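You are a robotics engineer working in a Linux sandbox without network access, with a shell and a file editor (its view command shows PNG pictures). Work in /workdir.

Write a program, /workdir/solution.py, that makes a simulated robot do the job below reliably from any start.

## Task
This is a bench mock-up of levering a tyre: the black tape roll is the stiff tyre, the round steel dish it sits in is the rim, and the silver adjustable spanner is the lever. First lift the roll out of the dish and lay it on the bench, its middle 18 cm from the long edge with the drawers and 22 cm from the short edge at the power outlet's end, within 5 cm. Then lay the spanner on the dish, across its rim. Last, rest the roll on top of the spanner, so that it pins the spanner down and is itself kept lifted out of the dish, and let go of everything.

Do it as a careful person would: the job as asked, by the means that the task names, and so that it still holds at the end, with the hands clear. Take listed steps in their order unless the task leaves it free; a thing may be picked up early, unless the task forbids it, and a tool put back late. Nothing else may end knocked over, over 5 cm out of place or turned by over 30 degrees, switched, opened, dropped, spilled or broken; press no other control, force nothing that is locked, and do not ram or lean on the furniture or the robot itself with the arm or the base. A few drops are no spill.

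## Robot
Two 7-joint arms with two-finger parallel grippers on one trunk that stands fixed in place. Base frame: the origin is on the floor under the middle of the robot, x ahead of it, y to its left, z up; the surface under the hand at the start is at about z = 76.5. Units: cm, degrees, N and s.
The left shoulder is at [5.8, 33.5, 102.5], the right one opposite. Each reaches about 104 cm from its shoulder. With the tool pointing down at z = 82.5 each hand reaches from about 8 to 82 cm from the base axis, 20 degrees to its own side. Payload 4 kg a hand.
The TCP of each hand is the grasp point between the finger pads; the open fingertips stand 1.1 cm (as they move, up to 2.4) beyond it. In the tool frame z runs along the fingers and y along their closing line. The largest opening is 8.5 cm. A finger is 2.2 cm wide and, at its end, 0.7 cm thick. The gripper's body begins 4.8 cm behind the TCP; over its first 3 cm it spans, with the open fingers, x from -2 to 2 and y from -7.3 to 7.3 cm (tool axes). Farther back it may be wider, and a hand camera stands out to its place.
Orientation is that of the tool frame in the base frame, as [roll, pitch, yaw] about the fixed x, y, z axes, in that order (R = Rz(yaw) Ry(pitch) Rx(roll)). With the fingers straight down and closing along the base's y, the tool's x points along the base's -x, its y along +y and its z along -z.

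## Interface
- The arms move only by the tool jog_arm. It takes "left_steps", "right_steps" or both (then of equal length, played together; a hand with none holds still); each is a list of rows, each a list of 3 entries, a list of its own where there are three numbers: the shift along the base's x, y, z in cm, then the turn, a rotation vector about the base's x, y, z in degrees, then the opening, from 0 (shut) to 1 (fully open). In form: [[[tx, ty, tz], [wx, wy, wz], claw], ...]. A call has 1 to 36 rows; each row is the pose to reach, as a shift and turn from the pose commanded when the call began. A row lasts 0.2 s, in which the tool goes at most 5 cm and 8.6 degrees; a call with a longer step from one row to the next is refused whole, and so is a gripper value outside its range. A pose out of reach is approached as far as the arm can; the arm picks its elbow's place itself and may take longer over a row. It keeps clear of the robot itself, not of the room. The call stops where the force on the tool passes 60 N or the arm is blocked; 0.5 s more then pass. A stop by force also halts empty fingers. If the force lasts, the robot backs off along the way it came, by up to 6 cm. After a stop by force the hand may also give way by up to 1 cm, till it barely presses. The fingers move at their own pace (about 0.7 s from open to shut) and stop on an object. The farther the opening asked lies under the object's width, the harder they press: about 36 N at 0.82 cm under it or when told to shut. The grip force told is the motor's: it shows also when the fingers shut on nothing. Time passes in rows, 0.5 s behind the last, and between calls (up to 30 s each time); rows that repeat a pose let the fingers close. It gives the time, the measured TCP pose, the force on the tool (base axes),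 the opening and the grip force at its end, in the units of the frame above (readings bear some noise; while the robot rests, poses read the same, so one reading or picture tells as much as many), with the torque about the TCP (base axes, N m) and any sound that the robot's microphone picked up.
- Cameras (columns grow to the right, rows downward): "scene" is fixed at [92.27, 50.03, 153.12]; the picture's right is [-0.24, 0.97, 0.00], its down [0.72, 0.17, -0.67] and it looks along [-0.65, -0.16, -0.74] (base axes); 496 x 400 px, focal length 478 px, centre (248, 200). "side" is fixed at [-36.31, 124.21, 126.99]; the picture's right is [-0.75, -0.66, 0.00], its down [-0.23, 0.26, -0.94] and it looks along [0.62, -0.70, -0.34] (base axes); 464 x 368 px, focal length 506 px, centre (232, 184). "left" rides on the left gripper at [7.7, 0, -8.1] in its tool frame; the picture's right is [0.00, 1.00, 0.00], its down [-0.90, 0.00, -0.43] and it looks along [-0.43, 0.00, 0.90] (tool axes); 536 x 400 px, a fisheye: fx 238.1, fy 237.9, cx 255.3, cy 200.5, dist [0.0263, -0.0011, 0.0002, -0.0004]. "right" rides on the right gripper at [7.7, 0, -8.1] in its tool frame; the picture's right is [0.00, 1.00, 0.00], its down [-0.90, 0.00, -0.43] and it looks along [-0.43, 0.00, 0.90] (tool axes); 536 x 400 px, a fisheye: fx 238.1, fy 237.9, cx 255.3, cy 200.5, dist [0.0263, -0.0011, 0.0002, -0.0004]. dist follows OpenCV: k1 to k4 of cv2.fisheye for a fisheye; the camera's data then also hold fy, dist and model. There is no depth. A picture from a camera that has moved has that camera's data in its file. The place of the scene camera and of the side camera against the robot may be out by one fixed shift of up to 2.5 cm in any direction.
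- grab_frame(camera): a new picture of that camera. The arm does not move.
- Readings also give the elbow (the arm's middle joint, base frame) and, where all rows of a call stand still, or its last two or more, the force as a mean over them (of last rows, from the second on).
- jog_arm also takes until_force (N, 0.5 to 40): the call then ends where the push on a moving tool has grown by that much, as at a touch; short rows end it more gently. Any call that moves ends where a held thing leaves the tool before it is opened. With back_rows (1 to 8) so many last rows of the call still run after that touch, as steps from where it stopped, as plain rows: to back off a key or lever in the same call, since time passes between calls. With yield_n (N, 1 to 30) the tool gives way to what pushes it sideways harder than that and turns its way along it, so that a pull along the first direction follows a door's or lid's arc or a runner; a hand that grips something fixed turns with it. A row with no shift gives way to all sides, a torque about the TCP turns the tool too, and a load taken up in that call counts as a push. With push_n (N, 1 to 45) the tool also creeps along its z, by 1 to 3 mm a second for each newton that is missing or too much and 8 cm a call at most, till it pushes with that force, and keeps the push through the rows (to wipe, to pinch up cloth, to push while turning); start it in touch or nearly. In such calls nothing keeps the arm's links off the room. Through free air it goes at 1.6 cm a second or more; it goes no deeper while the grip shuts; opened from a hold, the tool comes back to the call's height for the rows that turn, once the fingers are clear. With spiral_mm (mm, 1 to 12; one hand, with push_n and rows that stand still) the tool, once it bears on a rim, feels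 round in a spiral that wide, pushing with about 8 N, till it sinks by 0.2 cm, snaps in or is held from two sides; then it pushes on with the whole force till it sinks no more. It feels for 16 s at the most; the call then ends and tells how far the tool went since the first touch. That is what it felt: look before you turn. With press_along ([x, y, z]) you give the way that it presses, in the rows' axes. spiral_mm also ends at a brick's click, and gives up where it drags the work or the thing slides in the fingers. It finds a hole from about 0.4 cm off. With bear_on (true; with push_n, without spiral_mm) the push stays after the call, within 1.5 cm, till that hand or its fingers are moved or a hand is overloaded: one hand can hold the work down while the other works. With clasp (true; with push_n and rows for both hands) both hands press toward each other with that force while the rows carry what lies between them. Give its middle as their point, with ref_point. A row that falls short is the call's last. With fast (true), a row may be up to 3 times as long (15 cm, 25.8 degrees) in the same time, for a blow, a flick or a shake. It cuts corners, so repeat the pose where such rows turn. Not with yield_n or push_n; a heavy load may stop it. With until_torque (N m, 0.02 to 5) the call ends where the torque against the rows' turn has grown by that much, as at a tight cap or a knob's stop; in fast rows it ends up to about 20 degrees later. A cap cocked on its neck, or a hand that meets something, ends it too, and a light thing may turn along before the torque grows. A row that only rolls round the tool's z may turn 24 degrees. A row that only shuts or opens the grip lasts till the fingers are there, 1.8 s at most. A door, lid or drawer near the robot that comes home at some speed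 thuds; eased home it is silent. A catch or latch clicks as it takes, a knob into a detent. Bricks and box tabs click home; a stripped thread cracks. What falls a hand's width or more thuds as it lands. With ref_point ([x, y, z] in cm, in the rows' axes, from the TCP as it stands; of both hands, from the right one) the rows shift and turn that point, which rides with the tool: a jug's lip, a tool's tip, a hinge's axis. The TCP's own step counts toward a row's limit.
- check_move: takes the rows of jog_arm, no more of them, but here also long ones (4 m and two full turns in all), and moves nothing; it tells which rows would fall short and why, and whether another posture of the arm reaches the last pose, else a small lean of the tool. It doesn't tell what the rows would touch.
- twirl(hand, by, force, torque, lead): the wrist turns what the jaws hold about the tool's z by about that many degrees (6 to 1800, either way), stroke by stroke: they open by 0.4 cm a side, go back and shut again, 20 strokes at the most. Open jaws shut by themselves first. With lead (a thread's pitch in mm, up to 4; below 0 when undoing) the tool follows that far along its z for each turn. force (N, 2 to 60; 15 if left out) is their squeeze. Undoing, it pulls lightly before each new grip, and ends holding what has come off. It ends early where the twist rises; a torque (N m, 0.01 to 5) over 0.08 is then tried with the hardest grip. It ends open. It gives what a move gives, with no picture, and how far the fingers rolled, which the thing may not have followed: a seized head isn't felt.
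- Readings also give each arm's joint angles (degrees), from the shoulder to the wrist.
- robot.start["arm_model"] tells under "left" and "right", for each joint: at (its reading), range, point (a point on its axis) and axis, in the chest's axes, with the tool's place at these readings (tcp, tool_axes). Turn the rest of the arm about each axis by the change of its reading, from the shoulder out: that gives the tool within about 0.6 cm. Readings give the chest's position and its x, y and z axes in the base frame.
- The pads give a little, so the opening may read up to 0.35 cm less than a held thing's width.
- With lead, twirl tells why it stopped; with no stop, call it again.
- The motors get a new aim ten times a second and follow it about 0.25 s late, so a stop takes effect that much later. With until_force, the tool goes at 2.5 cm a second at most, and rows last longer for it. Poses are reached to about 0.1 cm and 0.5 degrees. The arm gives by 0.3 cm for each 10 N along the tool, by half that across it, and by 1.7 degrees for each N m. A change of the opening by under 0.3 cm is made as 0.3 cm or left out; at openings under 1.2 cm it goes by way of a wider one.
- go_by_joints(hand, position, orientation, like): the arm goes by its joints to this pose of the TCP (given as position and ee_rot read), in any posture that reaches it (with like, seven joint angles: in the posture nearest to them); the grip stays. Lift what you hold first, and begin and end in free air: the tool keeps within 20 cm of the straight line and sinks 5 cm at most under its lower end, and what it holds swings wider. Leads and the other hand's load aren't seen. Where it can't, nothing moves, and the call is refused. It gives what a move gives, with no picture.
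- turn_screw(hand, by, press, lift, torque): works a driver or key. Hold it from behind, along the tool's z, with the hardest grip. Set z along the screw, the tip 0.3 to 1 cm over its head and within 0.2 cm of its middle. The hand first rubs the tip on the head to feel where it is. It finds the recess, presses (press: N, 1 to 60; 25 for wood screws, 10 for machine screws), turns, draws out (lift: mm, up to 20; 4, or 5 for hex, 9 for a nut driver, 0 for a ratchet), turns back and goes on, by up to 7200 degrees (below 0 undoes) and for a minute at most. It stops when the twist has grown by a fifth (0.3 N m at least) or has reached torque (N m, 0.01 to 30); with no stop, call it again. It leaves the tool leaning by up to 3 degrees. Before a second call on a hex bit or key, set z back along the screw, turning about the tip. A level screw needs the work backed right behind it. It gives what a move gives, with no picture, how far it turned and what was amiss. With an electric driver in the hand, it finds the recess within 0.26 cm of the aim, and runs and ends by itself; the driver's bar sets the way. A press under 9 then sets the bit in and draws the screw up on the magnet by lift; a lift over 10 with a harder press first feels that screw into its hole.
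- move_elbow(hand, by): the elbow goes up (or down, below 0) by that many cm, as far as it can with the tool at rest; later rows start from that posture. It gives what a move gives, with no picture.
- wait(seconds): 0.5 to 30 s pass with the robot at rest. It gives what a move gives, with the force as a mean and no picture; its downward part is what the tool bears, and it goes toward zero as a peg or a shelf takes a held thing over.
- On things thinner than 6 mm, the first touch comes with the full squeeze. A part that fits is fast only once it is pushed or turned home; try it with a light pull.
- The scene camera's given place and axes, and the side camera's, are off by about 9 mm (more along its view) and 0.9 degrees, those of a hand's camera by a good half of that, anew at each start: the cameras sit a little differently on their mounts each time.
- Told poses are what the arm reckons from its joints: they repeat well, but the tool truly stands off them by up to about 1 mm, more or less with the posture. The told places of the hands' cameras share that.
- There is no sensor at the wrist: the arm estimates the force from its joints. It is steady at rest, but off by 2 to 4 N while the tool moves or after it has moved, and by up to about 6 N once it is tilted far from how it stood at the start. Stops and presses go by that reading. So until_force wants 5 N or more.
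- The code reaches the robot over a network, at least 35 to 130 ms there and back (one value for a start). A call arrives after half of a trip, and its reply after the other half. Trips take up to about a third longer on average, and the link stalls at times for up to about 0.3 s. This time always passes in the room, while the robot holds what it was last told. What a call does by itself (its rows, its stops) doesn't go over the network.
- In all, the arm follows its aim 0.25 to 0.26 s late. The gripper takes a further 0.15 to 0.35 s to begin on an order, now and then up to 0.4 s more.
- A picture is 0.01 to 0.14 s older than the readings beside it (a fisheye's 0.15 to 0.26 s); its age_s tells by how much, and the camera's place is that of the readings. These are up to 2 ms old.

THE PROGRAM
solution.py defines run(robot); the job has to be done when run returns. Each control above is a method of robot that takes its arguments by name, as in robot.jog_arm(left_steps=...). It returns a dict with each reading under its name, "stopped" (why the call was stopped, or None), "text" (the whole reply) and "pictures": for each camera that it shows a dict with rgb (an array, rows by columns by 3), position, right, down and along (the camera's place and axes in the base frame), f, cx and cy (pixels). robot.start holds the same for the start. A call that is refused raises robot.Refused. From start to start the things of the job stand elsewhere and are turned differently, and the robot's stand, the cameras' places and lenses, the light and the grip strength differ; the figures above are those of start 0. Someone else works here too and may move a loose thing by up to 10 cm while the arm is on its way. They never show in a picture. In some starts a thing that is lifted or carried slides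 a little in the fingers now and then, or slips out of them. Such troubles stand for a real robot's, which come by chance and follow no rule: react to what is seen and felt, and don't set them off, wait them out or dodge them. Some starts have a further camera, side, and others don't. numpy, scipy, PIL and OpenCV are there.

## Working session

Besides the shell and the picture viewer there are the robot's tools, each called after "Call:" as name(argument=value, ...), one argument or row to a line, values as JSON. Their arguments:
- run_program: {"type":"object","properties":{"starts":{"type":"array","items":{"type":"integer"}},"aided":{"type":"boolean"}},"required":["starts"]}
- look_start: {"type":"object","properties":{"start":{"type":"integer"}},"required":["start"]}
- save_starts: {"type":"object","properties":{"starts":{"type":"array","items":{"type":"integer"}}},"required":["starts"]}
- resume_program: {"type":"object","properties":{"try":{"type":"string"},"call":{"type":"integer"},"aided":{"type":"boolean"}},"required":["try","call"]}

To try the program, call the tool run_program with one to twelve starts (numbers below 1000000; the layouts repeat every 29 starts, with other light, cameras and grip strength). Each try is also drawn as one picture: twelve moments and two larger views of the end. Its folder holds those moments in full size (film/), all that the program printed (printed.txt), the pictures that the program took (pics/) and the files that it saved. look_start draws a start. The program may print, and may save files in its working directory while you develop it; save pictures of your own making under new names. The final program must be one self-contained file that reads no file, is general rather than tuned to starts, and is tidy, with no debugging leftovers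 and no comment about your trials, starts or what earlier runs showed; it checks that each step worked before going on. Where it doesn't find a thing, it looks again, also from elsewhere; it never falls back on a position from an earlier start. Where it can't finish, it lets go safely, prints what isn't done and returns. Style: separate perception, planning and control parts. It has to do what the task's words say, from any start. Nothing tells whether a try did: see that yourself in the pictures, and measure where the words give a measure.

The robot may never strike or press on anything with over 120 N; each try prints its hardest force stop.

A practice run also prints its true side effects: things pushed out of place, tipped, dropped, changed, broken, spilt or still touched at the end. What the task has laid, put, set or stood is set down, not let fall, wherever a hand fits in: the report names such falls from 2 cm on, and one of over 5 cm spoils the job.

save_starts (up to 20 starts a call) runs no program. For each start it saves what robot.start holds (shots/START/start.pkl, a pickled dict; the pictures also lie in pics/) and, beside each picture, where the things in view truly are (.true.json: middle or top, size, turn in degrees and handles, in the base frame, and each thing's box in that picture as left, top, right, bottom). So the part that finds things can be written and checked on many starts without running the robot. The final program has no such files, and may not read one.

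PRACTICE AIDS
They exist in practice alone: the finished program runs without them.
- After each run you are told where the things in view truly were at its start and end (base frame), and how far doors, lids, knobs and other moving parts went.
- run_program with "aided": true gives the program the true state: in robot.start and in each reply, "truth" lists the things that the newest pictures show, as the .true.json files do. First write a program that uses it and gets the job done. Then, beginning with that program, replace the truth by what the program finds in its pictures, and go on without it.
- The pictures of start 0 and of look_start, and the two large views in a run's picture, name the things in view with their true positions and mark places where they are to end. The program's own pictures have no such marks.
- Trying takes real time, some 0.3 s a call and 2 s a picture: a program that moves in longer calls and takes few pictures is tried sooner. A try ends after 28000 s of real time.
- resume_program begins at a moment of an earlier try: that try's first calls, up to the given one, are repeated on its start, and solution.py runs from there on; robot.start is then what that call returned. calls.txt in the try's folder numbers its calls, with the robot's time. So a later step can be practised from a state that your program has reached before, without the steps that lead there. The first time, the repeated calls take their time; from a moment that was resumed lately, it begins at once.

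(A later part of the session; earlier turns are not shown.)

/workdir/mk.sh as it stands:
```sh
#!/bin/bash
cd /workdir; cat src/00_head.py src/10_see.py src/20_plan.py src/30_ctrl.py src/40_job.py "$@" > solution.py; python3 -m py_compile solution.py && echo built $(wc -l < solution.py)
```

```bash
cd /workdir && cat src/10_see.py
```

```text
# ======================================================================================
# Perception: pictures
# ======================================================================================

class Camera:
    """Projects points of the base frame into a picture."""

    def __init__(self, picture):
        left, _, right = np.linalg.svd(np.array([picture["right"], picture["down"], picture["along"]]).T)
        self.told = self.place = Frame(np.array(picture["position"], float), left @ right)
        self.focal = np.array([picture["f"], picture.get("fy", picture["f"])])
        self.centre = np.array([picture["cx"], picture["cy"]])
        self.fisheye = picture.get("dist")

    def remount(self, offset):
        """Allow for a camera that sits off its told place by this shift and turn."""
        self.place = self.told.nudged(offset)

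    def project(self, points):
        local = self.place.local(points)
        flat, depth = local[..., :2], local[..., 2:]
        if self.fisheye is None:
            return flat / np.maximum(depth, 1e-3) * self.focal + self.centre
        radius = np.linalg.norm(flat, axis=-1, keepdims=True) + 1e-9
        angle = np.arctan2(radius, depth)
        bent = angle * np.polyval(np.r_[self.fisheye[::-1], 1.0], np.minimum(angle, 1.6) ** 2)
        return flat * bent / radius * self.focal + self.centre


def sample(image, pixels):
    flat = pixels.reshape(pixels.shape[0], -1, 2).astype(np.float32)
    values = cv2.remap(image, flat[..., 0], flat[..., 1], cv2.INTER_LINEAR, borderMode=cv2.BORDER_CONSTANT)
    return values.reshape(pixels.shape[:-1] + image.shape[2:])


def slopes(image):
    """Brightness gradient per pixel, as complex numbers."""
    return (cv2.Scharr(image, cv2.CV_32F, 1, 0) + 1j * cv2.Scharr(image, cv2.CV_32F, 0, 1)) / 32.0


def lines(slope, faint):
    """Size (0 to 1): how clear an edge is. Angle: twice that of its normal, so that its sign drops out."""
    return slope ** 2 / (np.abs(slope) ** 2 + faint ** 2)


class View:
    """A grey picture, its camera, and the part of it that is clear to see."""

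    def __init__(self, picture):
        self.camera = Camera(picture)
        self.grey = cv2.GaussianBlur(np.asarray(picture["rgb"], np.float32).mean(-1), (0, 0), 0.7)
        height, width = self.grey.shape
        self.clear = np.zeros((height, width), np.float32)
        self.clear[3:-3, 3:-3] = 1.0
        if self.camera.fisheye is not None:
            rows, columns = np.mgrid[:height, :width]
            self.clear[np.hypot(columns - width / 2, rows - height / 2) > width / 2 - 10] = 0.0
        slope = slopes(self.grey)
        self.slope = np.dstack([slope.real, slope.imag])
        self.faint = 1.5 * np.median(np.abs(slope)[self.clear > 0]) + 0.01

    def without(self, *hulls):
        """The same view with these convex sets of points blanked out."""
        view = copy.copy(self)
        view.clear = self.clear.copy()
        for hull in hulls:
            cv2.fillConvexPoly(view.clear, cv2.convexHull(self.camera.project(hull).astype(np.int32)), 0.0)
        return view

    def shows(self, points):
        return sample(self.clear, self.camera.project(points)) > 0.99

    def from_above(self, points, steepest=90.0):
        """The brightness gradient on a level grid of points, in units of its median, and where it is in sight."""
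        pixels, eye = self.camera.project(points), self.camera.place.at
        clear = sample(self.clear, pixels) > 0.99
        clear &= np.degrees(np.arctan2(level_gap(points, eye), eye[2] - points[..., 2])) < steepest
        clear = cv2.erode(clear.astype(np.uint8), np.ones((5, 5))) > 0
        slope = slopes(cv2.GaussianBlur(sample(self.grey, pixels), (0, 0), 0.6)) * clear
        return slope / (np.median(np.abs(slope)[clear]) + 1e-3 if clear.any() else 1.0), clear


# ======================================================================================
# Perception: the things' shapes, as edges
# ======================================================================================

@dataclass(frozen=True)
class Edges:
    """Points on a thing's edges in its own frame, with the level direction out of the material at each.

    A lower edge shows only while its wall faces the camera. A shaded wall is darker than the top face.
    """
    points: np.ndarray
    outward: np.ndarray
    lower: np.ndarray
    shaded: np.ndarray

    @classmethod
    def along(cls, corners, height, spacing, lower=False, shaded=False):
        """Edges along a level path that has the material on its left."""
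        corners = np.column_stack([corners, np.full(len(corners), height)])
        run = np.r_[0.0, np.cumsum(level_gap(corners[1:], corners[:-1]))]
        marks = np.linspace(0.0, run[-1], round(run[-1] / spacing) + 1)
        path = np.column_stack([np.interp(marks, run, column) for column in corners.T])
        outward = np.cross(np.diff(path, axis=0), UP)
        outward /= np.linalg.norm(outward, axis=1, keepdims=True)
        return cls((path[1:] + path[:-1]) / 2, outward, np.full(len(outward), lower), np.full(len(outward), shaded))

    def __add__(self, other):
        return Edges(*[np.concatenate(pair) for pair in zip(vars(self).values(), vars(other).values())])

    def only(self, chosen):
        return Edges(*[column[chosen] for column in vars(self).values()])

    def mirrored(self):
        return replace(self, points=self.points * [1.0, -1.0, 1.0], outward=self.outward * [1.0, -1.0, 1.0])

    def seen_from(self, eye):
        """The edges that show from a point of the thing's frame; shaded then marks only walls in sight."""
        faces = np.sum(self.outward * (eye - self.points), axis=1) > 0.0
        return replace(self, shaded=self.shaded & faces).only(faces | ~self.lower)


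def circle(radius, hole=False, centre=(0.0, 0.0)):
    return centre + radius * heading(np.linspace(0.0, -360.0 if hole else 360.0, 181))[:, :2]


ROLL_EDGES = (Edges.along(circle(ROLL_OUTER), ROLL_HEIGHT, 0.35, shaded=True)
              + Edges.along(circle(ROLL_INNER, hole=True), ROLL_HEIGHT, 0.24, shaded=True)
              + Edges.along(circle(ROLL_OUTER), 0.0, 0.7, lower=True)
              + Edges.along(circle(ROLL_INNER, hole=True), 0.0, 0.7, lower=True))
DISH_EDGES = (Edges.along(circle(DISH_RADIUS), DISH_HEIGHT - 0.3, 0.35)
              + Edges.along(circle(DISH_RADIUS - 0.6, hole=True), DISH_HEIGHT - 0.3, 0.35))
SPANNER_EDGES = (
    Edges.along([(3.8, 1.15), (1.2, 0.85), (-4.0, 0.85), (-9.4, 0.95), (-10.1, 0.7), (-10.3, 0.0), (-10.1, -0.7),
                 (-9.4, -0.95), (-4.0, -0.85), (1.2, -0.85), (4.4, -1.2)], 0.6, 0.45)
    + Edges.along([(6.45, -1.7), (6.1, -2.4), (4.9, -1.85), (4.45, -1.2), (3.9, -0.3), (3.6, 0.4), (4.05, 1.85),
                   (4.4, 2.3), (6.9, 2.7), (9.35, 2.05), (10.0, 1.25), (10.5, 0.55), (10.5, -0.25), (7.75, 0.75),
                   (7.35, -0.35), (10.05, -1.35), (9.8, -1.75), (8.05, -2.85), (7.2, -2.9), (6.75, -2.65),
                   (6.95, -1.75)], 1.1, 0.25)
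    + Edges.along([(5.75, 1.3), (7.2, 0.8), (6.55, -1.1), (5.05, -0.6), (5.75, 1.3)], 1.25, 0.2)
    + Edges.along(circle(0.57, hole=True, centre=(-9.27, 0.0)), 0.8, 0.2))
CORNER_EDGES = Edges.along([(-55.0, 0.0), (0.0, 0.0), (0.0, 45.0)], 0.0, 0.6)


@dataclass(frozen=True)
class Thing(Frame):
    """A shape at a place (the middle of its underside), and how well the pictures bear that out."""
    edges: Edges = None
    score: float = 0.0

    @property
    def outline(self):
        return self.point(*self.edges.points.T)

    @property
    def lowest(self):
        return self.point(*self.edges.points.T[:2])[:, 2].min()

    @property
    def highest(self):
        return self.outline[:, 2].max() + 0.25

    @property
    def hulls(self):
        """Sets of points whose convex hulls together cover the thing."""
        bearing = yaw_of(self.edges.points)
        sectors = [np.abs(wrap(bearing - middle)) < 22.0 for middle in range(0, 360, 30)]
        return [self.outline[sector] for sector in sectors if sector.any()]


@dataclass(frozen=True, eq=False)
class Kind:
    """What is looked for. A play says how far a guess may be off: shifts, then turns, in the thing's axes."""
    name: str
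    shapes: tuple           # one for each side that it can lie on
    yaws: tuple
    floors: tuple           # heights over the bench on which it can lie level
    level_play: tuple
    free_play: tuple        # when it leans on something or hangs in the fingers
    least_score: float

    def play(self, thing):
        return self.level_play if thing.lean < 0.01 else self.free_play


DISH = Kind("dish", (DISH_EDGES,), (0.0,), (0.0,), (1, 1, 0, 0, 0, 0), None, 0.42)
ROLL = Kind("roll", (ROLL_EDGES,), (0.0,), (0.0, DISH_FLOOR), (1, 1, 0, 0, 0, 0), (1, 1, 1.5, 15, 15, 0), 0.5)
SPANNER = Kind("spanner", (SPANNER_EDGES, SPANNER_EDGES.mirrored()), tuple(range(0, 360, 4)), (0.0, DISH_HEIGHT),
               (1, 1, 0, 0, 0, 5), (1, 1, 1.5, 0.7, 10, 5), 0.47)


# ======================================================================================
# Perception: finding shapes in pictures
# ======================================================================================

class Trace:
    """The edges of a thing as one view should show them."""

    def __init__(self, view, thing):
        edges = thing.edges.seen_from(thing.local(view.camera.place.at))
        shown = view.shows(thing.point(*edges.points.T))
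        self.view, self.edges, self.share = view, edges.only(shown), shown.mean()
        self.pixels = self.project(thing)
        run = view.camera.project(thing.point(*(self.edges.points + 0.05 * np.cross(UP, self.edges.outward)).T))
        self.run = (run - self.pixels) / (np.linalg.norm(run - self.pixels, axis=1, keepdims=True) + 1e-9)
        self.across = self.run[:, ::-1] * [-1.0, 1.0]
        self.zoom = max(1.0, 20.0 / np.linalg.norm(thing.at - view.camera.place.at))

    def project(self, frame):
        return self.view.camera.project(frame.point(*self.edges.points.T))

    def matches(self, reach):
        """Pixels of the best brightness step within reach across each edge point, and how sure each is."""
        reach *= self.zoom
        offsets = 0.25 * np.arange(-round(4 * reach) - 1, round(4 * reach) + 2)
        pixels = self.pixels[:, None] + offsets[:, None] * self.across[:, None]
        slope = sum(sample(self.view.slope, pixels + k * self.run[:, None]) for k in (-1.5, 0.0, 1.5)) / 3.0
        step, stray = np.sum(slope * self.across[:, None], -1), np.sum(slope * self.run[:, None], -1)
        step = np.where(self.edges.shaded[:, None], np.maximum(-step, 0.0), np.abs(step))
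        peak = (step[:, 1:-1] > step[:, :-2]) & (step[:, 1:-1] >= step[:, 2:])
        step, stray, offsets = step[:, 1:-1], stray[:, 1:-1], offsets[1:-1]
        sure = peak * step ** 2 / (step ** 2 + 4.0 * stray ** 2 + self.view.faint ** 2)
        best = np.argmax(sure * step ** 0.3 * np.exp(-(offsets / reach) ** 2), axis=1)
        return self.pixels + offsets[best, None] * self.across, sure[np.arange(len(best)), best]


def traces_of(views, thing):
    return [Trace(view, thing) for view in views if view.shows(thing.outline[~thing.edges.lower]).mean() > 0.12]


def scored(views, thing):
    """The thing with, as its score, the share of its edges that the pictures show right where they should be."""
    traces = traces_of(views, thing)
    if not traces:
        return replace(thing, score=0.0)
    share = np.concatenate([trace.matches(1.0)[1] for trace in traces]).mean()
    return replace(thing, score=share * min(1.0, 3.0 * max(trace.share for trace in traces)))


def best_of(things):
    return max(things, key=lambda thing: thing.score)


def fit(views, guess, play, reaches=(5.0, 3.0, 2.0, 1.5)):
    """Moves a thing, within its play, till its edges lie on those of the pictures."""
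    basis = np.diag(play)[np.flatnonzero(play)]
    values = np.zeros(len(basis))
    for reach in reaches:
        traces = traces_of(views, guess.nudged(values @ basis))
        found = [trace.matches(reach) for trace in traces]

        def misfit(trial):
            thing, parts = guess.nudged(trial @ basis), [trial]
            for trace, (pixels, sure) in zip(traces, found):
                off = np.sum((trace.project(thing) - pixels) * trace.across, axis=1) / (0.3 * reach * trace.zoom)
                parts.append(sure * np.sign(off) * np.sqrt(np.log1p(off ** 2)))
            return np.concatenate(parts)

        values = least_squares(misfit, values, max_nfev=8).x
    return scored(views, guess.nudged(values @ basis))


def search(view, edges, middle, half_width, yaws=(0.0,), count=2, apart=1.0, cell=0.25):
    """The likeliest places of a level shape, at the middle's height and within half_width of it."""
    height = float(np.median(edges.points[:, 2]))
    margin = round(np.linalg.norm(edges.points[:, :2], axis=1).max() * 1.3 / cell)
    size = cv2.getOptimalDFTSize(2 * (round(half_width / cell) + margin))
    marks = (np.arange(size) - size // 2) * cell
    slope, _ = view.from_above(Frame.level(middle).point(marks, marks[:, None], height))
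    spectrum = scipy.fft.fft2(lines(slope, 2.5).astype(np.complex64))
    best, best_yaw = np.full((size, size), -1.0), np.zeros((size, size))
    eye = view.camera.place.at - middle
    for yaw in yaws:
        turned = Frame.level(np.zeros(3), yaw)
        seen = edges.seen_from(turned.local(eye))
        points, outward = turned.point(*seen.points.T), turned.point(*seen.outward.T)
        points += (eye - points) * ((height - points[:, 2:]) / (eye[2] - points[:, 2:]))
        columns, rows = np.rint(points[:, :2] / cell).astype(int).T % size
        template = np.zeros((size, size), np.complex64)
        np.add.at(template, (rows, columns), (outward[:, 0] + 1j * outward[:, 1]) ** 2 / len(points))
        score = scipy.fft.ifft2(spectrum * np.conj(scipy.fft.fft2(template))).real
        best_yaw[score > best] = yaw
        best = np.maximum(best, score)
    best[np.maximum(np.abs(marks), np.abs(marks[:, None])) > half_width] = -1.0
    found = []
    for _ in range(count):
        row, column = np.unravel_index(np.argmax(best), best.shape)
        found.append(Thing.level(middle + [marks[column], marks[row], 0.0], best_yaw[row, column],
                                 edges=edges, score=best[row, column]))
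        best[np.hypot(marks - marks[column], marks[:, None] - marks[row]) < apart] = -1.0
    return found


def find(view, kind, near, half_width):
    """The best reading of where a thing is in a view: level on one of its floors, or else leaning."""
    def guesses(floors):
        return [guess for floor in floors for edges in kind.shapes
                for guess in search(view, edges, at_height(near, BENCH_Z + floor), half_width, kind.yaws)]

    level = guesses(kind.floors)
    lying = best_of(fit([view], guess, kind.level_play) for guess in level)
    if kind.free_play is None:
        return lying
    starts = sorted(level + guesses((2.7, 5.3)), key=lambda guess: -guess.score)[:4]
    leaning = best_of(fit([view], guess.nudged([0, 0, 0, *turn, 0]), kind.free_play, (8.0, 5.0, 3.0, 2.0, 1.5))
                      for guess in starts for turn in leans(kind.free_play))
    return leaning if leaning.score > lying.score + 0.08 and leaning.lowest > BENCH_Z - 1.0 else lying


def leans(play):
    """Turns about a thing's x and y axes from which to start fitting it."""
    x, y = play[3:5]
    return [(0.0, 0.0), (0.0, y), (0.0, -y)] + [(x, 0.0), (-x, 0.0)] * (x > 5.0)


def is_still_there(view, kind, thing):
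    seen = fit([view], thing, kind.play(thing)); log('still', kind.name, seen.score, np.abs(seen.outline - thing.outline).max())
    return seen.score > 0.7 * kind.least_score and level_gap(seen.outline, thing.outline).max() < 1.0


def find_held(view, kind, expected, hand):
    """Where a thing is in the fingers, in which it may have slid or turned from where it is expected."""
    slides = [(0, 0, 0), (0.9, 0, 0), (-0.9, 0, 0), (0, 0.6, 0), (0, 0, 8.0), (0, 0, -8.0)]
    return best_of(fit([view], expected.carried(hand, hand.nudged([x, 0, z, 0, turn, 0])), kind.free_play,
                       (7.0, 4.0, 2.5, 1.5)) for x, z, turn in slides)


def mount_offset(views, roll):
    """How the hand camera sits off its told place, from several views of the level roll.

    Gives the offset, and the roll with a score that says how well the views then agree.
    """
    offset = np.zeros(6)
    for half_width in (4.0, 0.5):
        seen = [best_of(fit([view], guess.raised(rise), (1, 1, 2, 0, 0, 0))
                        for guess in search(view, ROLL_EDGES, roll.at, half_width) for rise in (-0.8, 0.0, 0.8))
                for view in views]
        sights = [view.camera.place.local(thing.point(z=ROLL_HEIGHT)) for view, thing in zip(views, seen)]

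        def misfit(values):
            top = at_height(values[6:], roll.at[2] + ROLL_HEIGHT)
            off = [(view.camera.told.nudged(values[:6]).local(top) - sight)
                   / [0.03, 0.03, 0.1 * max(1.0, sight[2] / 20.0) ** 6] for view, sight in zip(views, sights)]
            return np.r_[np.ravel(off), values[:6] / 0.5]

        solved = least_squares(misfit, np.r_[offset, roll.at[:2]]).x
        offset, roll = solved[:6], replace(roll, at=at_height(solved[6:], roll.at[2]))
        for view in views:
            view.camera.remount(offset)
    return offset, replace(roll, score=min(scored([view], roll).score for view in views))


def grain_map(views, points):
    """Fine, faint lines on a grid of points in the bench's plane, summed over the views; and their count."""
    grain, seen = 0.0, 0.0
    for view in views:
        slope, clear = view.from_above(points, steepest=50.0)
        bold = cv2.dilate((np.abs(slope) > 5.0).astype(np.uint8), np.ones((9, 9))) > 0
        fine = slope - cv2.blur(slope.real, (9, 9)) - 1j * cv2.blur(slope.imag, (9, 9))
        grain, seen = grain + lines(fine, 1.0) * (clear & ~bold), seen + clear
    return grain, seen


def bench_frame(views, spot):
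    """A frame at a spot on the bench: x along the grain, as the long edges run, y away from the robot's side."""
    marks = np.arange(-25.0, 25.0, 0.2)
    points = Frame.level(spot).point(marks, marks[:, None])
    normal = np.degrees(np.angle(grain_map(views, points)[0][level_gap(points, spot) > 11.0].sum())) / 2
    return Frame.level(spot, normal + (-90.0 if heading(normal) @ spot > 0 else 90.0))


def bench_corner(views, frame):
    """The near right corner of the bench: where the grain ends, made exact on the two edges."""
    along, back = np.arange(-10.0, 110.0, 0.2), np.arange(10.0, -60.0, -0.2)
    points = frame.point(along, back[:, None])
    grain, seen = grain_map(views, points)
    beside = (np.abs(along - 18.0) < 7.0) & (np.abs(back[:, None]) < 7.0)
    wood = -grain.real + 0.45 * seen * grain.real[beside].sum() / max(seen[beside].sum(), 1.0)
    row, column = np.unravel_index(np.argmax(wood.cumsum(0).cumsum(1)), wood.shape)
    guess = Thing(points[row, column], frame.axes, CORNER_EDGES)
    corner = best_of(fit(views, guess.nudged([1.3, y, 0, 0, 0, 0]), (1, 1, 0, 0, 0, 1), (6.0, 4.0, 3.0, 2.0))
                     for y in (-1.2, -0.3, 0.6))
    end = CORNER_EDGES.points[:, 1] > 0.0
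    return replace(corner, score=min(scored(views, replace(corner, edges=CORNER_EDGES.only(side))).score
                                     for side in (end, ~end)))
```

```bash
cd /workdir && cat src/20_plan.py src/30_ctrl.py
```

```text
# ======================================================================================
# Planning: what the job asks for
# ======================================================================================

def rest_seat(corner):
    """Where the roll is to lie. Seen from the drawers, the power outlet's end of the bench is on the right."""
    return Frame.level(corner.point(-REST_FROM_END, REST_FROM_FRONT))


def rim_seat(dish):
    return Frame.level(dish.point(z=DISH_HEIGHT))


def stack_seat(spanner):
    return Frame.level(spanner.point(SPANNER_SEAT, 0.0, STACK_HEIGHT), spanner.yaw).nudged([0, 0, 0, 0, -STACK_SLOPE, 0])


def lies_at(roll, seat):
    return level_gap(roll.at, seat.at) < 3.0 and abs(roll.at[2] - BENCH_Z) < 0.5 and roll.lean < 4.0


def lies_in(roll, dish):
    return level_gap(roll.at, dish.at) < 1.5 and roll.at[2] < BENCH_Z + DISH_FLOOR + 0.5 and roll.lean < 5.0


def lies_across(spanner, dish):
    off = spanner.local(rim_seat(dish).at) - [SPANNER_SEAT, 0.0, 0.0]
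    return bool(np.all(np.abs(off) < [1.5, 1.2, 0.6])) and spanner.lean < 4.0


def rests_on(roll, spanner):
    return bool(np.all(np.abs(stack_seat(spanner).local(roll.at)) < [1.4, 0.7, 0.6])) and roll.lean < 7.0


def in_the_way(roll, dish, spanner):
    """Whether the roll has to be put aside before the spanner can be taken and laid on the dish."""
    on_spanner = level_gap(spanner.outline, roll.at).min() < ROLL_OUTER and roll.at[2] > spanner.at[2]
    return on_spanner or level_gap(roll.at, dish.at) < DISH_RADIUS + ROLL_OUTER + 1.0


# ======================================================================================
# Planning: poses of the hand
# ======================================================================================

def grid(*ranges):
    """Every combination of the given values, as flat arrays."""
    return [a.ravel() for a in np.meshgrid(*[np.asarray(r, float) for r in ranges], indexing="ij")]


def by_cost(cost, allowed):
    order = np.argsort(cost)
    return order[allowed[order]]


def first(options, what):
    for option in options:
        return option
    raise Unreachable(f"there is no way to reach {what}")


def pinch_place(point, axes, opening):
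    """TCP place(s) that put the fingertips' lowest corner at the point's height, the pads over it."""
    along, across = axes[..., 2], axes[..., 0]
    place = point - along * (finger_length(opening) - 0.5) + across * 0.6 * across[..., 2:]
    lowest = along[..., 2] * finger_length(opening) - 1.1 * np.abs(across[..., 2])
    place[..., 2] = point[..., 2] - lowest
    return place


def dish_surface(dish):
    """Points all over the dish's floor, wall and rim."""
    radius, yaw = grid(np.r_[0.5:6.2:0.6, 6.2:7.8:0.17], np.arange(0, 360, 4))
    height = np.interp(radius, [6.2, 7.1], [DISH_FLOOR, DISH_HEIGHT])
    return dish.at + radius[:, None] * heading(yaw) + height[:, None] * UP


def hand_hits(pose, opening, points, margin=0.15):
    """Whether the hand at this pose is in the bench or on any of the points."""
    x, y, z = pose.local(points).T
    back, half = finger_length(opening) - z, opening / 2
    links = back > 4.3
    thickness = np.where(links, 4.5, np.interp(back, [0.0, 2.0, 4.3], [0.7, 1.1, 2.0]))
    inside = (back > -margin) & (np.abs(x) < np.where(links, 2.0, 1.1) + margin)
    inside &= (np.abs(y) < half + thickness + margin) & (links | (np.abs(y) > half - margin))
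    height = pose.point(*hand_outline(opening).T)[:, 2] - BENCH_Z
    return inside.any() or height[:4].min() < -0.1 or height[4:].min() < 1.0


@dataclass(frozen=True)
class Grip:
    """The way of the open hand, from the place of its last look to where it shuts."""
    path: list
    opening: float
    sound: bool = True      # if not, it only serves to turn the thing, or draw it nearer, for a better grip
    draw: float = 0.0

    @classmethod
    def onto(cls, pose, opening, way, aside=0.0, **more):
        """Coming in against the given way, at first displaced by aside."""
        stops = [(4.0, 1.0), (1.5, 1.0), (0.7, 0.0), (0.0, 0.0)] if np.any(aside) else [(4.0, 0.0), (0.0, 0.0)]
        return cls([pose.shifted(height * way + share * aside) for height, share in stops], opening, **more)

    def is_free(self, points):
        start, end = self.path[0], self.path[-1]
        return not any(hand_hits(end.shifted(t * (start.at - end.at)), self.opening, points) for t in (0.0, 0.3, 0.6))


class Planner:
    """Chooses poses for one arm that it can reach with its elbow and wrist well inside their ranges."""

    NEAR, FAR = 27.5, 71.3      # shoulder to wrist
    TWIST = 125.0               # of the camera side, from pointing away from the shoulder

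    def __init__(self, shoulder):
        self.shoulder = shoulder
        self.shunned = []       # poses on the way to which the fingers met something

    def outward(self, point):
        return yaw_of(point - self.shoulder)

    def stretch(self, at, axes):
        return np.linalg.norm(at - WRIST_TO_TCP * axes[..., 2] - self.shoulder, axis=-1)

    def reaches(self, at, axes, lift=0.0):
        """Whether the poses are within reach, also when raised by lift."""
        wrist = at - WRIST_TO_TCP * axes[..., 2]
        allowed = np.abs(wrap(yaw_of(axes[..., 0]) - self.outward(wrist))) < self.TWIST
        allowed &= level_gap(wrist, self.shoulder) > 18.0
        for height in (0.0, lift):
            stretch = self.stretch(at + height * UP, axes)
            allowed &= (stretch > self.NEAR) & (stretch < self.FAR + 0.08 * height)
        return allowed

    def least_tilt(self, point):
        """The least tilt with which the TCP comfortably gets to a little above a point."""
        tilt = np.arange(0.0, 60.0)
        stretch = self.stretch(point + 5.0 * UP, tool_axes(self.outward(point), tilt))
        return first(tilt[stretch < self.FAR - 1.0], "that far")

    def aversion(self, at, axes):
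        """The extra cost of poses like those that have failed."""
        return sum(8.0 * np.exp(-np.sum((at - pose.at) ** 2, -1) / 3.0 - np.sum((axes - pose.axes) ** 2, (-1, -2)))
                   for pose in self.shunned)

    def view(self, target, distance, turn=0.0, slant=0.0):
        """A pose whose camera looks at the target, as nearly from this distance, turn and slant as can be."""
        yaw, tilt, extra = grid(np.arange(-180, 180, 5), np.arange(-15, 76, 5), np.arange(-9, 16, 3))
        cost = (yaw / 25) ** 2 + ((tilt - CAMERA_PITCH + 5.0 - slant) / 12) ** 2 + (extra / 4) ** 2
        yaw = yaw + self.outward(target) + turn
        axes, sight = tool_axes(yaw, tilt), tool_axes(yaw, tilt - CAMERA_PITCH + 5.0)[..., 2]
        at = target - sight * (distance + extra)[:, None] - axes @ CAMERA_AT
        lowest = at[:, 2] + (axes[:, 2] @ hand_outline(FULL_OPENING).T).min(-1)
        i = first(by_cost(cost, self.reaches(at, axes) & (lowest > BENCH_Z + 11.0)), "a viewpoint")
        return Frame(at[i], axes[i])

    def roll_grip(self, roll, dish, obstacles, destination):
        """A pinch on the roll's wall with which it can also be set down at the destination.

        In the dish, the outer finger makes room for itself by sliding the roll to the far side on its way down.
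        """
        sunk = lies_in(roll, dish)
        turn, tilt, side = grid(np.arange(-180, 180, 5), self.least_tilt(destination) + np.arange(0, 41, 2), (-1, 1))
        yaw = self.outward(roll.at) - roll.yaw + turn
        axes, spoke = tool_axes(yaw, tilt), heading(yaw + 90.0 * side)
        at = pinch_place(ROLL_GRIP_RADIUS * spoke + (0.7 if sunk else 0.4) * UP, axes, ROLL_GRIP_WIDTH)
        at, axes, spoke = roll.point(*at.T), roll.axes @ axes, spoke @ roll.axes.T
        cost = (turn / 45) ** 2 + (tilt / 10) ** 2 + 0.02 * self.stretch(at, axes) + self.aversion(at, axes)
        cost -= 6.0 * spoke[:, 2]
        aside = sunk * ((roll.at - dish.at) * [1.0, 1.0, 0.0] + DISH_SLACK * spoke)
        if sunk:
            cost += 40.0 * np.maximum(spoke @ (roll.at - dish.at) - 0.1, 0.0)
        else:
            obstacles = np.vstack([obstacles, dish_surface(dish)])
        grips = (Grip.onto(Frame(at[i] - aside[i], axes[i]), opening, roll.axes[:, 2], aside[i])
                 for opening in ((2.7,) if sunk else (4.0, 2.9)) for i in by_cost(cost, self.reaches(at, axes, 6.0)))
        return first((grip for grip in grips if grip.is_free(obstacles)), "the roll")

    def spanner_grip(self, spanner, dish, obstacles):
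        """A pinch across the handle, as near to the balance point and as square as reach and room allow."""
        along, flip, skew, tilt = grid(np.arange(0.1, -9.0, -0.8), (0, 180), np.arange(-48, 49, 3), np.arange(0, 59, 2))
        axes = tool_axes(flip + skew, tilt)
        depth = np.minimum(spanner.point(along)[:, 2] - BENCH_Z - 0.1, 0.25)
        at = pinch_place(np.column_stack([along, 0.0 * along, -depth]), axes, HANDLE_WIDTH)
        at, axes = spanner.point(*at.T), spanner.axes @ axes
        cost = (np.abs(skew) / 4 + (along / 1.3) ** 2 + (tilt / 22) ** 2 + np.maximum(tilt - 45, 0) / 2
                + (wrap(yaw_of(axes[..., 0]) - self.outward(spanner.at)) / 100) ** 2 + self.aversion(at, axes))
        allowed = self.reaches(at, axes, 6.0) & (tilt >= self.least_tilt(rim_seat(dish).at))
        width = HANDLE_WIDTH / np.cos(np.radians(skew)) + 2.2 * np.abs(np.tan(np.radians(skew)))
        obstacles = np.vstack([obstacles, dish_surface(dish), spanner.outline + 0.3 * spanner.axes[:, 2]])
        grips = (Grip.onto(Frame(at[i], axes[i]), min(width[i] + room, FULL_OPENING), spanner.axes[:, 2],
                           sound=abs(skew[i]) < 7.0 and along[i] > -2.0, draw=(along[i] < -2.0) * (4.0 - along[i] / 2))
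                 for i in by_cost(cost, allowed) for room in (2.2, 1.0))
        return first((grip for grip in grips if grip.is_free(obstacles)), "the spanner")

    def set_down(self, hand, foot, seat, yaw):
        """The pose that brings the foot of the held thing onto the seat, at a yaw as near to this one as can be."""
        poses = [hand.carried(foot, seat.nudged([0, 0, 0, 0, 0, spin])) for spin in range(0, 360, 2)]
        poses.sort(key=lambda pose: abs(wrap(pose.yaw - yaw)))
        return first((pose for pose in poses if self.reaches(pose.at, pose.axes, 3.0)), "the place to set it down")


# ======================================================================================
# Control
# ======================================================================================

class Linkage:
    """One arm's joints as the robot describes them."""

    def __init__(self, start, hand):
        model = start["arm_model"][hand]
        origin, chest = np.array(start["chest position"]), np.array(start["chest axes"])
        self.at, self.limits = np.array(model["at"]), np.array(model["range"]).T
        self.points = origin + np.array(model["point"]) @ chest
        self.joint_axes = np.array(model["axis"]) @ chest
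        self.tcp = origin + np.array(model["tcp"]) @ chest
        self.tool = Rotation.from_euler("xyz", start[hand + "_ee_rot"], degrees=True).as_matrix()
        self.shoulder = self.points[1]

    def tool_at(self, joints):
        turns = turn_matrix(self.joint_axes * (joints - self.at)[:, None])
        at, axes = self.tcp, self.tool
        for turn, point in zip(turns[::-1], self.points[::-1]):
            at, axes = point + turn @ (at - point), turn @ axes
        return at, axes

    def posture(self, pose):
        """Joint angles for a pose, with the elbow up."""
        outward = yaw_of(pose.at - WRIST_TO_TCP * pose.axes[:, 2] - self.shoulder)
        sense = self.joint_axes[0, 2]
        guess = np.array([sense * outward, 35.0, 0.0, 80.0, 0.0, 55.0, sense * wrap(pose.yaw - outward)])

        def misfit(joints):
            at, axes = self.tool_at(joints)
            return np.r_[at - pose.at, 30.0 * (axes - pose.axes).ravel(), 0.01 * joints[2], 0.004 * joints[4]]

        return least_squares(misfit, np.clip(guess, *(self.limits + [[1], [-1]])), bounds=self.limits).x


class Arm:
    """Moves one arm and works its gripper."""

    def __init__(self, robot, hand):
        self.robot, self.hand = robot, hand
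        self.reading = robot.start
        self.linkage = Linkage(robot.start, hand)
        self.shoulder = self.linkage.shoulder
        self.claw = min(1.0, self.opening / FULL_OPENING)

    @property
    def pose(self):
        axes = Rotation.from_euler("xyz", self.reading[self.hand + "_ee_rot"], degrees=True).as_matrix()
        return Frame(np.array(self.reading[self.hand + "_position"], float), axes)

    @property
    def opening(self):
        return self.reading[self.hand + "_gripper_width"]

    @property
    def holding(self):
        return self.claw == 0.0 and self.opening > 1.2

    def _jog(self, poses, **options):
        now = self.pose
        rows = [[(p.at - now.at).tolist(),
                 Rotation.from_matrix(p.axes @ now.axes.T).as_rotvec(degrees=True).tolist(), self.claw]
                for p in poses]
        try:
            self.reading = self.robot.jog_arm(**{self.hand + "_steps": rows}, **options)
        except self.robot.Refused as refusal:
            raise Setback(f"a move was refused ({refusal})") from refusal
        return self.reading["stopped"]

    def _line(self, goal, step):
        """Poses from here to the goal; the hand turns the way that keeps its last joint in range."""
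        now, angles = self.pose, tool_angles(self.pose)
        change = wrap(tool_angles(goal) - angles)
        swing = wrap(yaw_of(goal.at - self.shoulder) - yaw_of(now.at - self.shoulder))
        last_joint = self.reading[self.hand + "_joint angles"][6] + swing - change[0]
        change[0] += 360.0 * round(last_joint / 360.0)
        rows = max(np.linalg.norm(goal.at - now.at) / step, np.abs(change).sum() / min(7.0, 4.0 * step), 1.0)
        return [Frame(now.at + t * (goal.at - now.at), tool_axes(*(angles + t * change)))
                for t in np.linspace(0.0, 1.0, math.ceil(rows) + 1)[1:]]

    def move(self, goal, step=2.5, touch=None):
        """Go straight to the goal, step cm a row. With touch (N), stop at a contact and tell whether there was one."""
        poses = self._line(goal, step)
        options = {"until_force": touch} if touch else {}
        count = 24 if step > 1.0 else 34
        for start in range(0, len(poses), count):
            part = poses[start:start + count]
            stopped = self._jog(part + part[-1:] * 2 * (start + count >= len(poses)), **options)
            if stopped and touch and "force" in stopped:
                return True
            if stopped:
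                raise Setback(f"the arm {stopped.split(';')[0]}")
        if np.linalg.norm(self.pose.at - goal.at) > 1.5:
            raise Setback("the arm fell short of its aim")
        return False

    def _swing(self, goal):
        """Go by the joints, into the elbow-up posture; along a straight line if the robot refuses that."""
        angles = Rotation.from_matrix(goal.axes).as_euler("xyz", degrees=True)
        try:
            self.reading = self.robot.go_by_joints(
                hand=self.hand, position=goal.at.tolist(), orientation=angles.tolist(),
                like=self.linkage.posture(goal).tolist())
        except self.robot.Refused:
            self.move(goal)
        if self.reading["stopped"]:
            raise Setback(f"the arm {self.reading['stopped'].split(';')[0]}")

    def rise_to(self, z):
        if self.pose.at[2] < z - 0.5:
            self.move(self.pose.raised(z - self.pose.at[2]), step=1.5)

    def travel(self, goal, touch=None):
        """Take the empty hand to the goal, over the top of whatever stands on the bench."""
        safe = BENCH_Z + 13.0
        above = goal.raised(max(safe - goal.at[2], 0.0))
        if level_gap(goal.at, self.pose.at) > 10.0 or abs(wrap(goal.yaw - self.pose.yaw)) > 20.0:
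            self.rise_to(safe)
            self._swing(above)
        elif level_gap(goal.at, self.pose.at) > 1.5 and min(goal.at[2], self.pose.at[2]) < safe - 0.5:
            self.rise_to(safe)
            self.move(above)
        return self.move(goal, touch=touch)

    def set_opening(self, width):
        if abs(width / FULL_OPENING - self.claw) > 0.01:
            self.claw = min(1.0, width / FULL_OPENING)
            self._jog([self.pose] * 3)
```

```bash
cd /workdir && cat src/40_job.py dev/tracer.py
```

```text
# ======================================================================================
# Looking around
# ======================================================================================

class Lookout:
    """Takes the hand camera to where things are, and keeps what was last seen of them."""

    def __init__(self, robot, arm, planner):
        self.robot, self.arm, self.planner = robot, arm, planner
        self.mount = np.zeros(6)
        self.known = {}

    def look(self):
        view = View(self.robot.grab_frame(camera=self.arm.hand)["pictures"][self.arm.hand])
        view.camera.remount(self.mount)
        return view.without(*[self.arm.pose.point(*hull.T) for hull in hand_hulls(self.arm.opening)])

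    def look_at(self, target, distance, turn=0.0, slant=0.0):
        self.arm.travel(self.planner.view(target, distance, turn, slant))
        self.arm.set_opening(FULL_OPENING)
        return self.look()

    def places_to_try(self, kind):
        """Where it was last seen; what the fixed cameras suggest; then all round."""
        if kind in self.known:
            yield self.known[kind].at
        landmark = self.known.get(kind) or self.known.get(DISH)
        middle = at_height(landmark.at if landmark else self.arm.shoulder + [50.0, -15.0, 0.0], BENCH_Z)
        for camera in ("scene", "side"):
            if camera in self.robot.start["pictures"]:
                view = View(self.robot.grab_frame(camera=camera)["pictures"][camera])
                for guess in search(view, kind.shapes[0], middle, 50.0, kind.yaws, apart=12.0):
                    if level_gap(guess.at, self.arm.shoulder) < 105.0:
                        yield guess.at
        for yaw in range(0, 360, 60):
            yield middle + 22.0 * heading(self.planner.outward(middle) + yaw)

    def locate(self, kind):
        """Finds a thing and measures it from right above; gives the thing and that view."""
        hidden = self.known[ROLL].hulls if kind is not ROLL and ROLL in self.known else []
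        for place in self.places_to_try(kind):
            for _ in range(3):
                try:
                    view = self.look_at(at_height(place, max(place[2], BENCH_Z + 2.0) + 1.0), 24.0).without(*hidden)
                except Unreachable:
                    break
                thing = find(view, kind, place, 16.0)
                if level_gap(thing.at, place) < 4.0 and thing.score > kind.least_score:
                    self.known[kind] = thing
                    return thing, view
                if level_gap(thing.at, place) < 4.0 or thing.score < 0.8 * kind.least_score:
                    break
                place = thing.at
        raise Setback(f"the {kind.name} is not to be seen")

    def survey(self):
        """Measures the camera's mount on the roll in the dish, then finds the bench's corner."""
        spot = at_height(self.locate(ROLL)[0].at, BENCH_Z)
        roll = Thing.level(spot + DISH_FLOOR * UP, edges=ROLL_EDGES)
        views = [self.look_at(roll.point(z=ROLL_HEIGHT), *way) for way in ((20, 60), (20, -60), (20, 0, -20), (31,))]
        mount, roll = mount_offset(views, roll)
        if roll.score < 0.35:
            raise Setback("the views of the roll do not agree")
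        self.mount = mount
        self.known = {ROLL: roll, DISH: Thing.level(at_height(roll.at, BENCH_Z), edges=DISH_EDGES)}
        frame, views = bench_frame(views, spot), views[-1:]
        for along, back in ((18.0, -8.0), (34.0, -8.0), (44.0, -4.0), (28.0, -16.0)):
            views.append(self.look_at(frame.point(along, back), 42.0))
            corner = bench_corner(views, frame)
            if len(views) > 2 and corner.score > 0.35:
                return corner
        raise Setback("the bench's corner is not to be seen")


# ======================================================================================
# The job
# ======================================================================================

@dataclass
class Load:
    """A thing in the fingers, as it was measured with the hand at a given pose."""
    kind: Kind
    thing: Thing
    hand: Frame
    taken_from: Frame   # the hand's pose over the place where it lay

    def at(self, hand):
        return self.thing.carried(self.hand, hand)

    def foot(self, hand):
        """The frame of the thing that is to come onto its seat."""
        return self.at(hand).nudged([SPANNER_SEAT if self.kind is SPANNER else 0.0, 0, 0, 0, 0, 0])


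class Job:
    """Looks, does the first step that is still open, and looks again."""

    ROUNDS = 16
    HOVER = 1.3     # clearance of a carried thing, and its height at the last look before it is set down
    STEPS = ("lay the roll on the bench", "lay the spanner across the dish", "rest the roll on the spanner")

    def __init__(self, robot):
        self.arm, self.spare_arm = Arm(robot, "left"), Arm(robot, "right")
        self.planner = Planner(self.arm.shoulder)
        self.lookout = Lookout(robot, self.arm, self.planner)
        self.rest = None            # the roll's place on the bench
        self.steps_done = 0
        self.set_by_hand = set()    # things that were set down, and have not been lifted or lost since
        self.load = None

    @property
    def known(self):
        return self.lookout.known

    def run(self):
        for _ in range(self.ROUNDS):
            try:
                if self.advance():
                    break
            except Setback as setback:
                print(f"Setback: {setback}.")
                self.let_go()
        with contextlib.suppress(Setback):
            self.arm.rise_to(BENCH_Z + 24.0)
        open_steps = self.STEPS[self.steps_done:]
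        print("Not done: " + "; ".join(open_steps) + "." if open_steps else "Done.")

    def advance(self):
        """Checks the steps in their order and does the first that does not hold; tells whether all hold."""
        if self.rest is None:
            self.spare_arm.travel(Frame(self.spare_arm.shoulder + [34.0, -18.5, 5.5], tool_axes(-29.0, 0.0)))
            self.rest = rest_seat(self.lookout.survey())
        self.steps_done = min(self.steps_done, 1)
        roll, _ = self.lookout.locate(ROLL)
        if not self.steps_done and not (ROLL in self.set_by_hand and lies_at(roll, self.rest)):
            self.lookout.locate(DISH)
            self.transfer(ROLL, self.rest)
            return False
        self.steps_done = 1
        dish, _ = self.lookout.locate(DISH)
        spanner, _ = self.lookout.locate(SPANNER)
        if not (SPANNER in self.set_by_hand and lies_across(spanner, dish)):
            if in_the_way(roll, dish, spanner):
                self.transfer(ROLL, self.rest)
            else:
                self.transfer(SPANNER, rim_seat(dish), DISH)
            return False
        self.steps_done = 2
        if not (ROLL in self.set_by_hand and rests_on(roll, spanner)):
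            self.transfer(ROLL, stack_seat(spanner), SPANNER)
            return False
        self.steps_done = 3
        return True

    def transfer(self, kind, seat, support=None):
        """Picks a thing up and sets it on a seat, which the support, if there is one, provides."""
        thing = self.pick(kind, seat)
        self.set_by_hand.discard(kind)
        clearance = max(other.highest for key, other in self.known.items() if key is not kind) + self.HOVER
        taken = self.arm.pose
        lifted = taken.raised(max(clearance - thing.lowest, 2.0))
        self.load = Load(kind, thing, taken, lifted)
        self.carry_to(lifted, step=0.8)
        self.measure_load()
        yaw = self.planner.outward(seat.at)
        if support is SPANNER:
            yaw += wrap(2.0 * (seat.yaw - yaw)) / 2.0   # the fingers take the roll's side that is clear of the spanner
        down = self.planner.set_down(self.arm.pose, self.load.foot(self.arm.pose), seat, yaw)
        self.carry_to(down.raised(clearance - seat.at[2]), step=1.5)
        self.carry_to(down.raised(self.HOVER), step=1.0)
        view = self.measure_load().without(*self.load.thing.hulls)
        if support and not is_still_there(view, support, self.known[support]):
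            raise Setback(f"the {support.name} is no longer where it was")
        self.lower(self.planner.set_down(self.arm.pose, self.load.foot(self.arm.pose), seat, self.arm.pose.yaw))
        self.release(room=1.8)
        self.set_by_hand.add(kind)

    def pick(self, kind, seat):
        """Shuts the fingers on a thing in a grip that can carry it, and gives the thing."""
        for _ in range(6):
            thing, from_above = self.lookout.locate(kind)
            grip = self.plan_grip(kind, seat)
            self.arm.set_opening(grip.opening)
            if self.arm.travel(grip.path[0], touch=12.0):
                raise Setback(f"the hand met something above the {kind.name}")
            close = self.lookout.look()
            if not is_still_there(close, kind, thing):
                continue
            self.known[kind] = seen = fit([from_above, close], thing, kind.play(thing))
            self.shut_on(kind, [pose.carried(thing, seen) for pose in grip.path[1:]])
            if grip.sound:
                return seen
            if grip.draw:
                self.carry_to(self.arm.pose.shifted(0.2 * UP - grip.draw * heading(self.planner.outward(seen.at))), 0.5)
            self.release(room=3.0)
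        raise Setback(f"the {kind.name} does not come to lie so that it can be taken")

    def plan_grip(self, kind, seat):
        dish, thing = self.known[DISH], self.known[kind]
        others = [other.outline for key, other in self.known.items() if key not in (kind, DISH)]
        obstacles = np.vstack([np.empty((0, 3)), *others])
        if kind is ROLL:
            return self.planner.roll_grip(thing, dish, obstacles, seat.at)
        return self.planner.spanner_grip(thing, dish, obstacles)

    def shut_on(self, kind, path):
        for pose in path:
            step = min(0.5, np.linalg.norm(pose.at - self.arm.pose.at) / 4.0)
            if self.arm.move(pose, max(step, 0.1), touch=10.0) and np.linalg.norm(self.arm.pose.at - path[-1].at) > 0.4:
                self.planner.shunned.append(path[-1])
                raise Setback(f"the fingers met something on their way to the {kind.name}")
        self.arm.set_opening(0.0)
        if not self.arm.holding:
            raise Setback(f"the fingers missed the {kind.name}")

    def carry_to(self, pose, step):
        if np.linalg.norm(pose.at - self.arm.pose.at) > 0.3:
            self.arm.move(pose, step)
        if not self.arm.holding:
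            raise Setback("the fingers lost what they held")

    def measure_load(self):
        """Finds out how the thing now sits in the fingers; gives the view."""
        view, hand = self.lookout.look(), self.arm.pose
        seen = find_held(view, self.load.kind, self.load.at(hand), hand)
        if seen.score > 0.7 * self.load.kind.least_score:
            self.load = replace(self.load, thing=seen, hand=hand)
        return view

    def lower(self, down):
        """Lowers the load till it is felt to stand, which has to be at about the expected pose."""
        self.carry_to(down.raised(0.9), step=0.4)
        for force in (5.0, 7.0):
            if not self.arm.move(down.raised(-0.9), step=0.12, touch=force):
                raise Setback(f"the {self.load.kind.name} met nothing to rest on")
            early = self.arm.pose.at[2] - down.at[2]
            if early < 0.4:
                break
        if early > 0.8:
            raise Setback(f"the {self.load.kind.name} met something above its place")

    def release(self, room):
        """Opens the fingers by so much and lifts the hand off."""
        if self.load:
            self.known[self.load.kind], self.load = self.load.at(self.arm.pose), None
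        if self.arm.claw == 0.0:
            self.arm.set_opening(min(max(self.arm.opening, HANDLE_WIDTH) + room, FULL_OPENING))
        self.arm.rise_to(min(self.arm.pose.at[2] + 5.0, BENCH_Z + 13.0))

    def let_go(self):
        """After a setback: puts a held thing back, or else down where it is, and frees the hand."""
        if self.load and self.arm.holding:
            with contextlib.suppress(Setback):
                self.arm.rise_to(self.load.taken_from.at[2])
                self.carry_to(self.load.taken_from.raised(max(self.arm.pose.at[2] - self.load.taken_from.at[2], 0.0)), 1.5)
        if self.load and self.arm.holding:
            with contextlib.suppress(Setback):
                drop = self.load.at(self.arm.pose).lowest - BENCH_Z
                self.arm.move(self.arm.pose.raised(-drop - 0.8), step=0.2, touch=6.0)
        with contextlib.suppress(Setback):
            self.release(room=0.7)


def run(robot):
    Job(robot).run()


# ---- development tracing (not part of the final program) ----
import pickle, time, traceback
_f = open('trace.txt', 'w'); _L = []; _W = {}
np.set_printoptions(precision=2, suppress=True, linewidth=200)
def _fmt(x):
    if isinstance(x, Thing): return '<%s y%.1f l%.1f s%.2f%s>' % (x.at, x.yaw, x.lean, x.score, ' M' if x.edges is SPANNER.shapes[1] else '')
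    if isinstance(x, Frame): return '<%s %s>' % (x.at, tool_angles(x).round(0))
    if isinstance(x, Kind): return x.name
    if isinstance(x, Grip): return 'grip %s o%.1f %s %s' % (_fmt(x.path[-1]), x.opening, x.sound, x.draw)
    if isinstance(x, (float, np.floating)): return '%.2f' % x
    if isinstance(x, (tuple, list)): return ' '.join(_fmt(y) for y in x if not isinstance(y, View))
    if isinstance(x, View): return ''
    return str(x)
def log(*a): _f.write(_fmt(a) + '\n'); _f.flush()
_N = {'roll': 'gaffer tape roll', 'spanner': 'adjustable spanner', 'dish': 'steel parts dish'}
def _true(name):
    t = _W.get(_N[name]); return 'TRUE %s y%s t%s' % (t['centre'], t['yaw'], t['tilt']) if t else ''
def _wrap_method(cls, name, show):
    f = getattr(cls, name)
    def g(self, *a, **k):
        r = f(self, *a, **k); show(self, a, k, r); return r
    setattr(cls, name, g)
_wrap_method(Lookout, 'locate', lambda s, a, k, r: log('t%.0f' % s.arm.reading['time_s'], 'locate', a[0], r[0], _true(a[0].name), 'pic', len(_L) - 1))
_wrap_method(Lookout, 'survey', lambda s, a, k, r: log('survey', s.mount, s.known[ROLL], 'corner', r, 'rest', rest_seat(r).at))
_wrap_method(Job, 'plan_grip', lambda s, a, k, r: log(r, 'local', s.known[a[0]].local(r.path[-1].at), 'skew', wrap(2 * (r.path[-1].yaw - s.known[a[0]].yaw)) / 2))
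_wrap_method(Job, 'shut_on', lambda s, a, k, r: log('shut', s.arm.opening, s.arm.reading['left_grasp_force'], s.arm.pose.at - a[1][-1].at))
_wrap_method(Job, 'lower', lambda s, a, k, r: log('lower', a[0], s.arm.pose.at - a[0].at, s.arm.reading['left_force'], 'w', s.arm.opening))
_wrap_method(Job, 'measure_load', lambda s, a, k, r: log('held', s.load.at(s.arm.pose), 'w', s.arm.opening, _true(s.load.kind.name), 'pic', len(_L) - 1))
_wrap_method(Arm, '_jog', lambda s, a, k, r: r and log('STOP', r, s.pose, s.opening))
_wrap_method(Job, 'let_go', lambda s, a, k, r: log('LET GO'))
_run = run
def run(robot):
    job = Job(robot); grab = robot.grab_frame
    class Proxy:
        start, Refused = robot.start, robot.Refused
        def grab_frame(self, camera):
            r = grab(camera=camera)
            for t in r.get('truth') or []: _W[t['name']] = t
            _L.append(dict(tag=camera, pic=r['pictures'][camera], truth=dict(_W), opening=job.arm.opening, pose=(job.arm.pose.at, job.arm.pose.axes), mount=job.lookout.mount))
            return r
    job.lookout.robot = Proxy()
    try:
        globals().get('_hook', lambda j: None)(job); job.run()
    except Exception: log(traceback.format_exc()); print('CRASH')
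    log('end t', job.arm.reading['time_s'], job.steps_done)
    pickle.dump(_L, open('log.pkl', 'wb'))
```

```bash
cd /workdir && ./mk.sh dev/tracer.py
```

```text
built 1191
```

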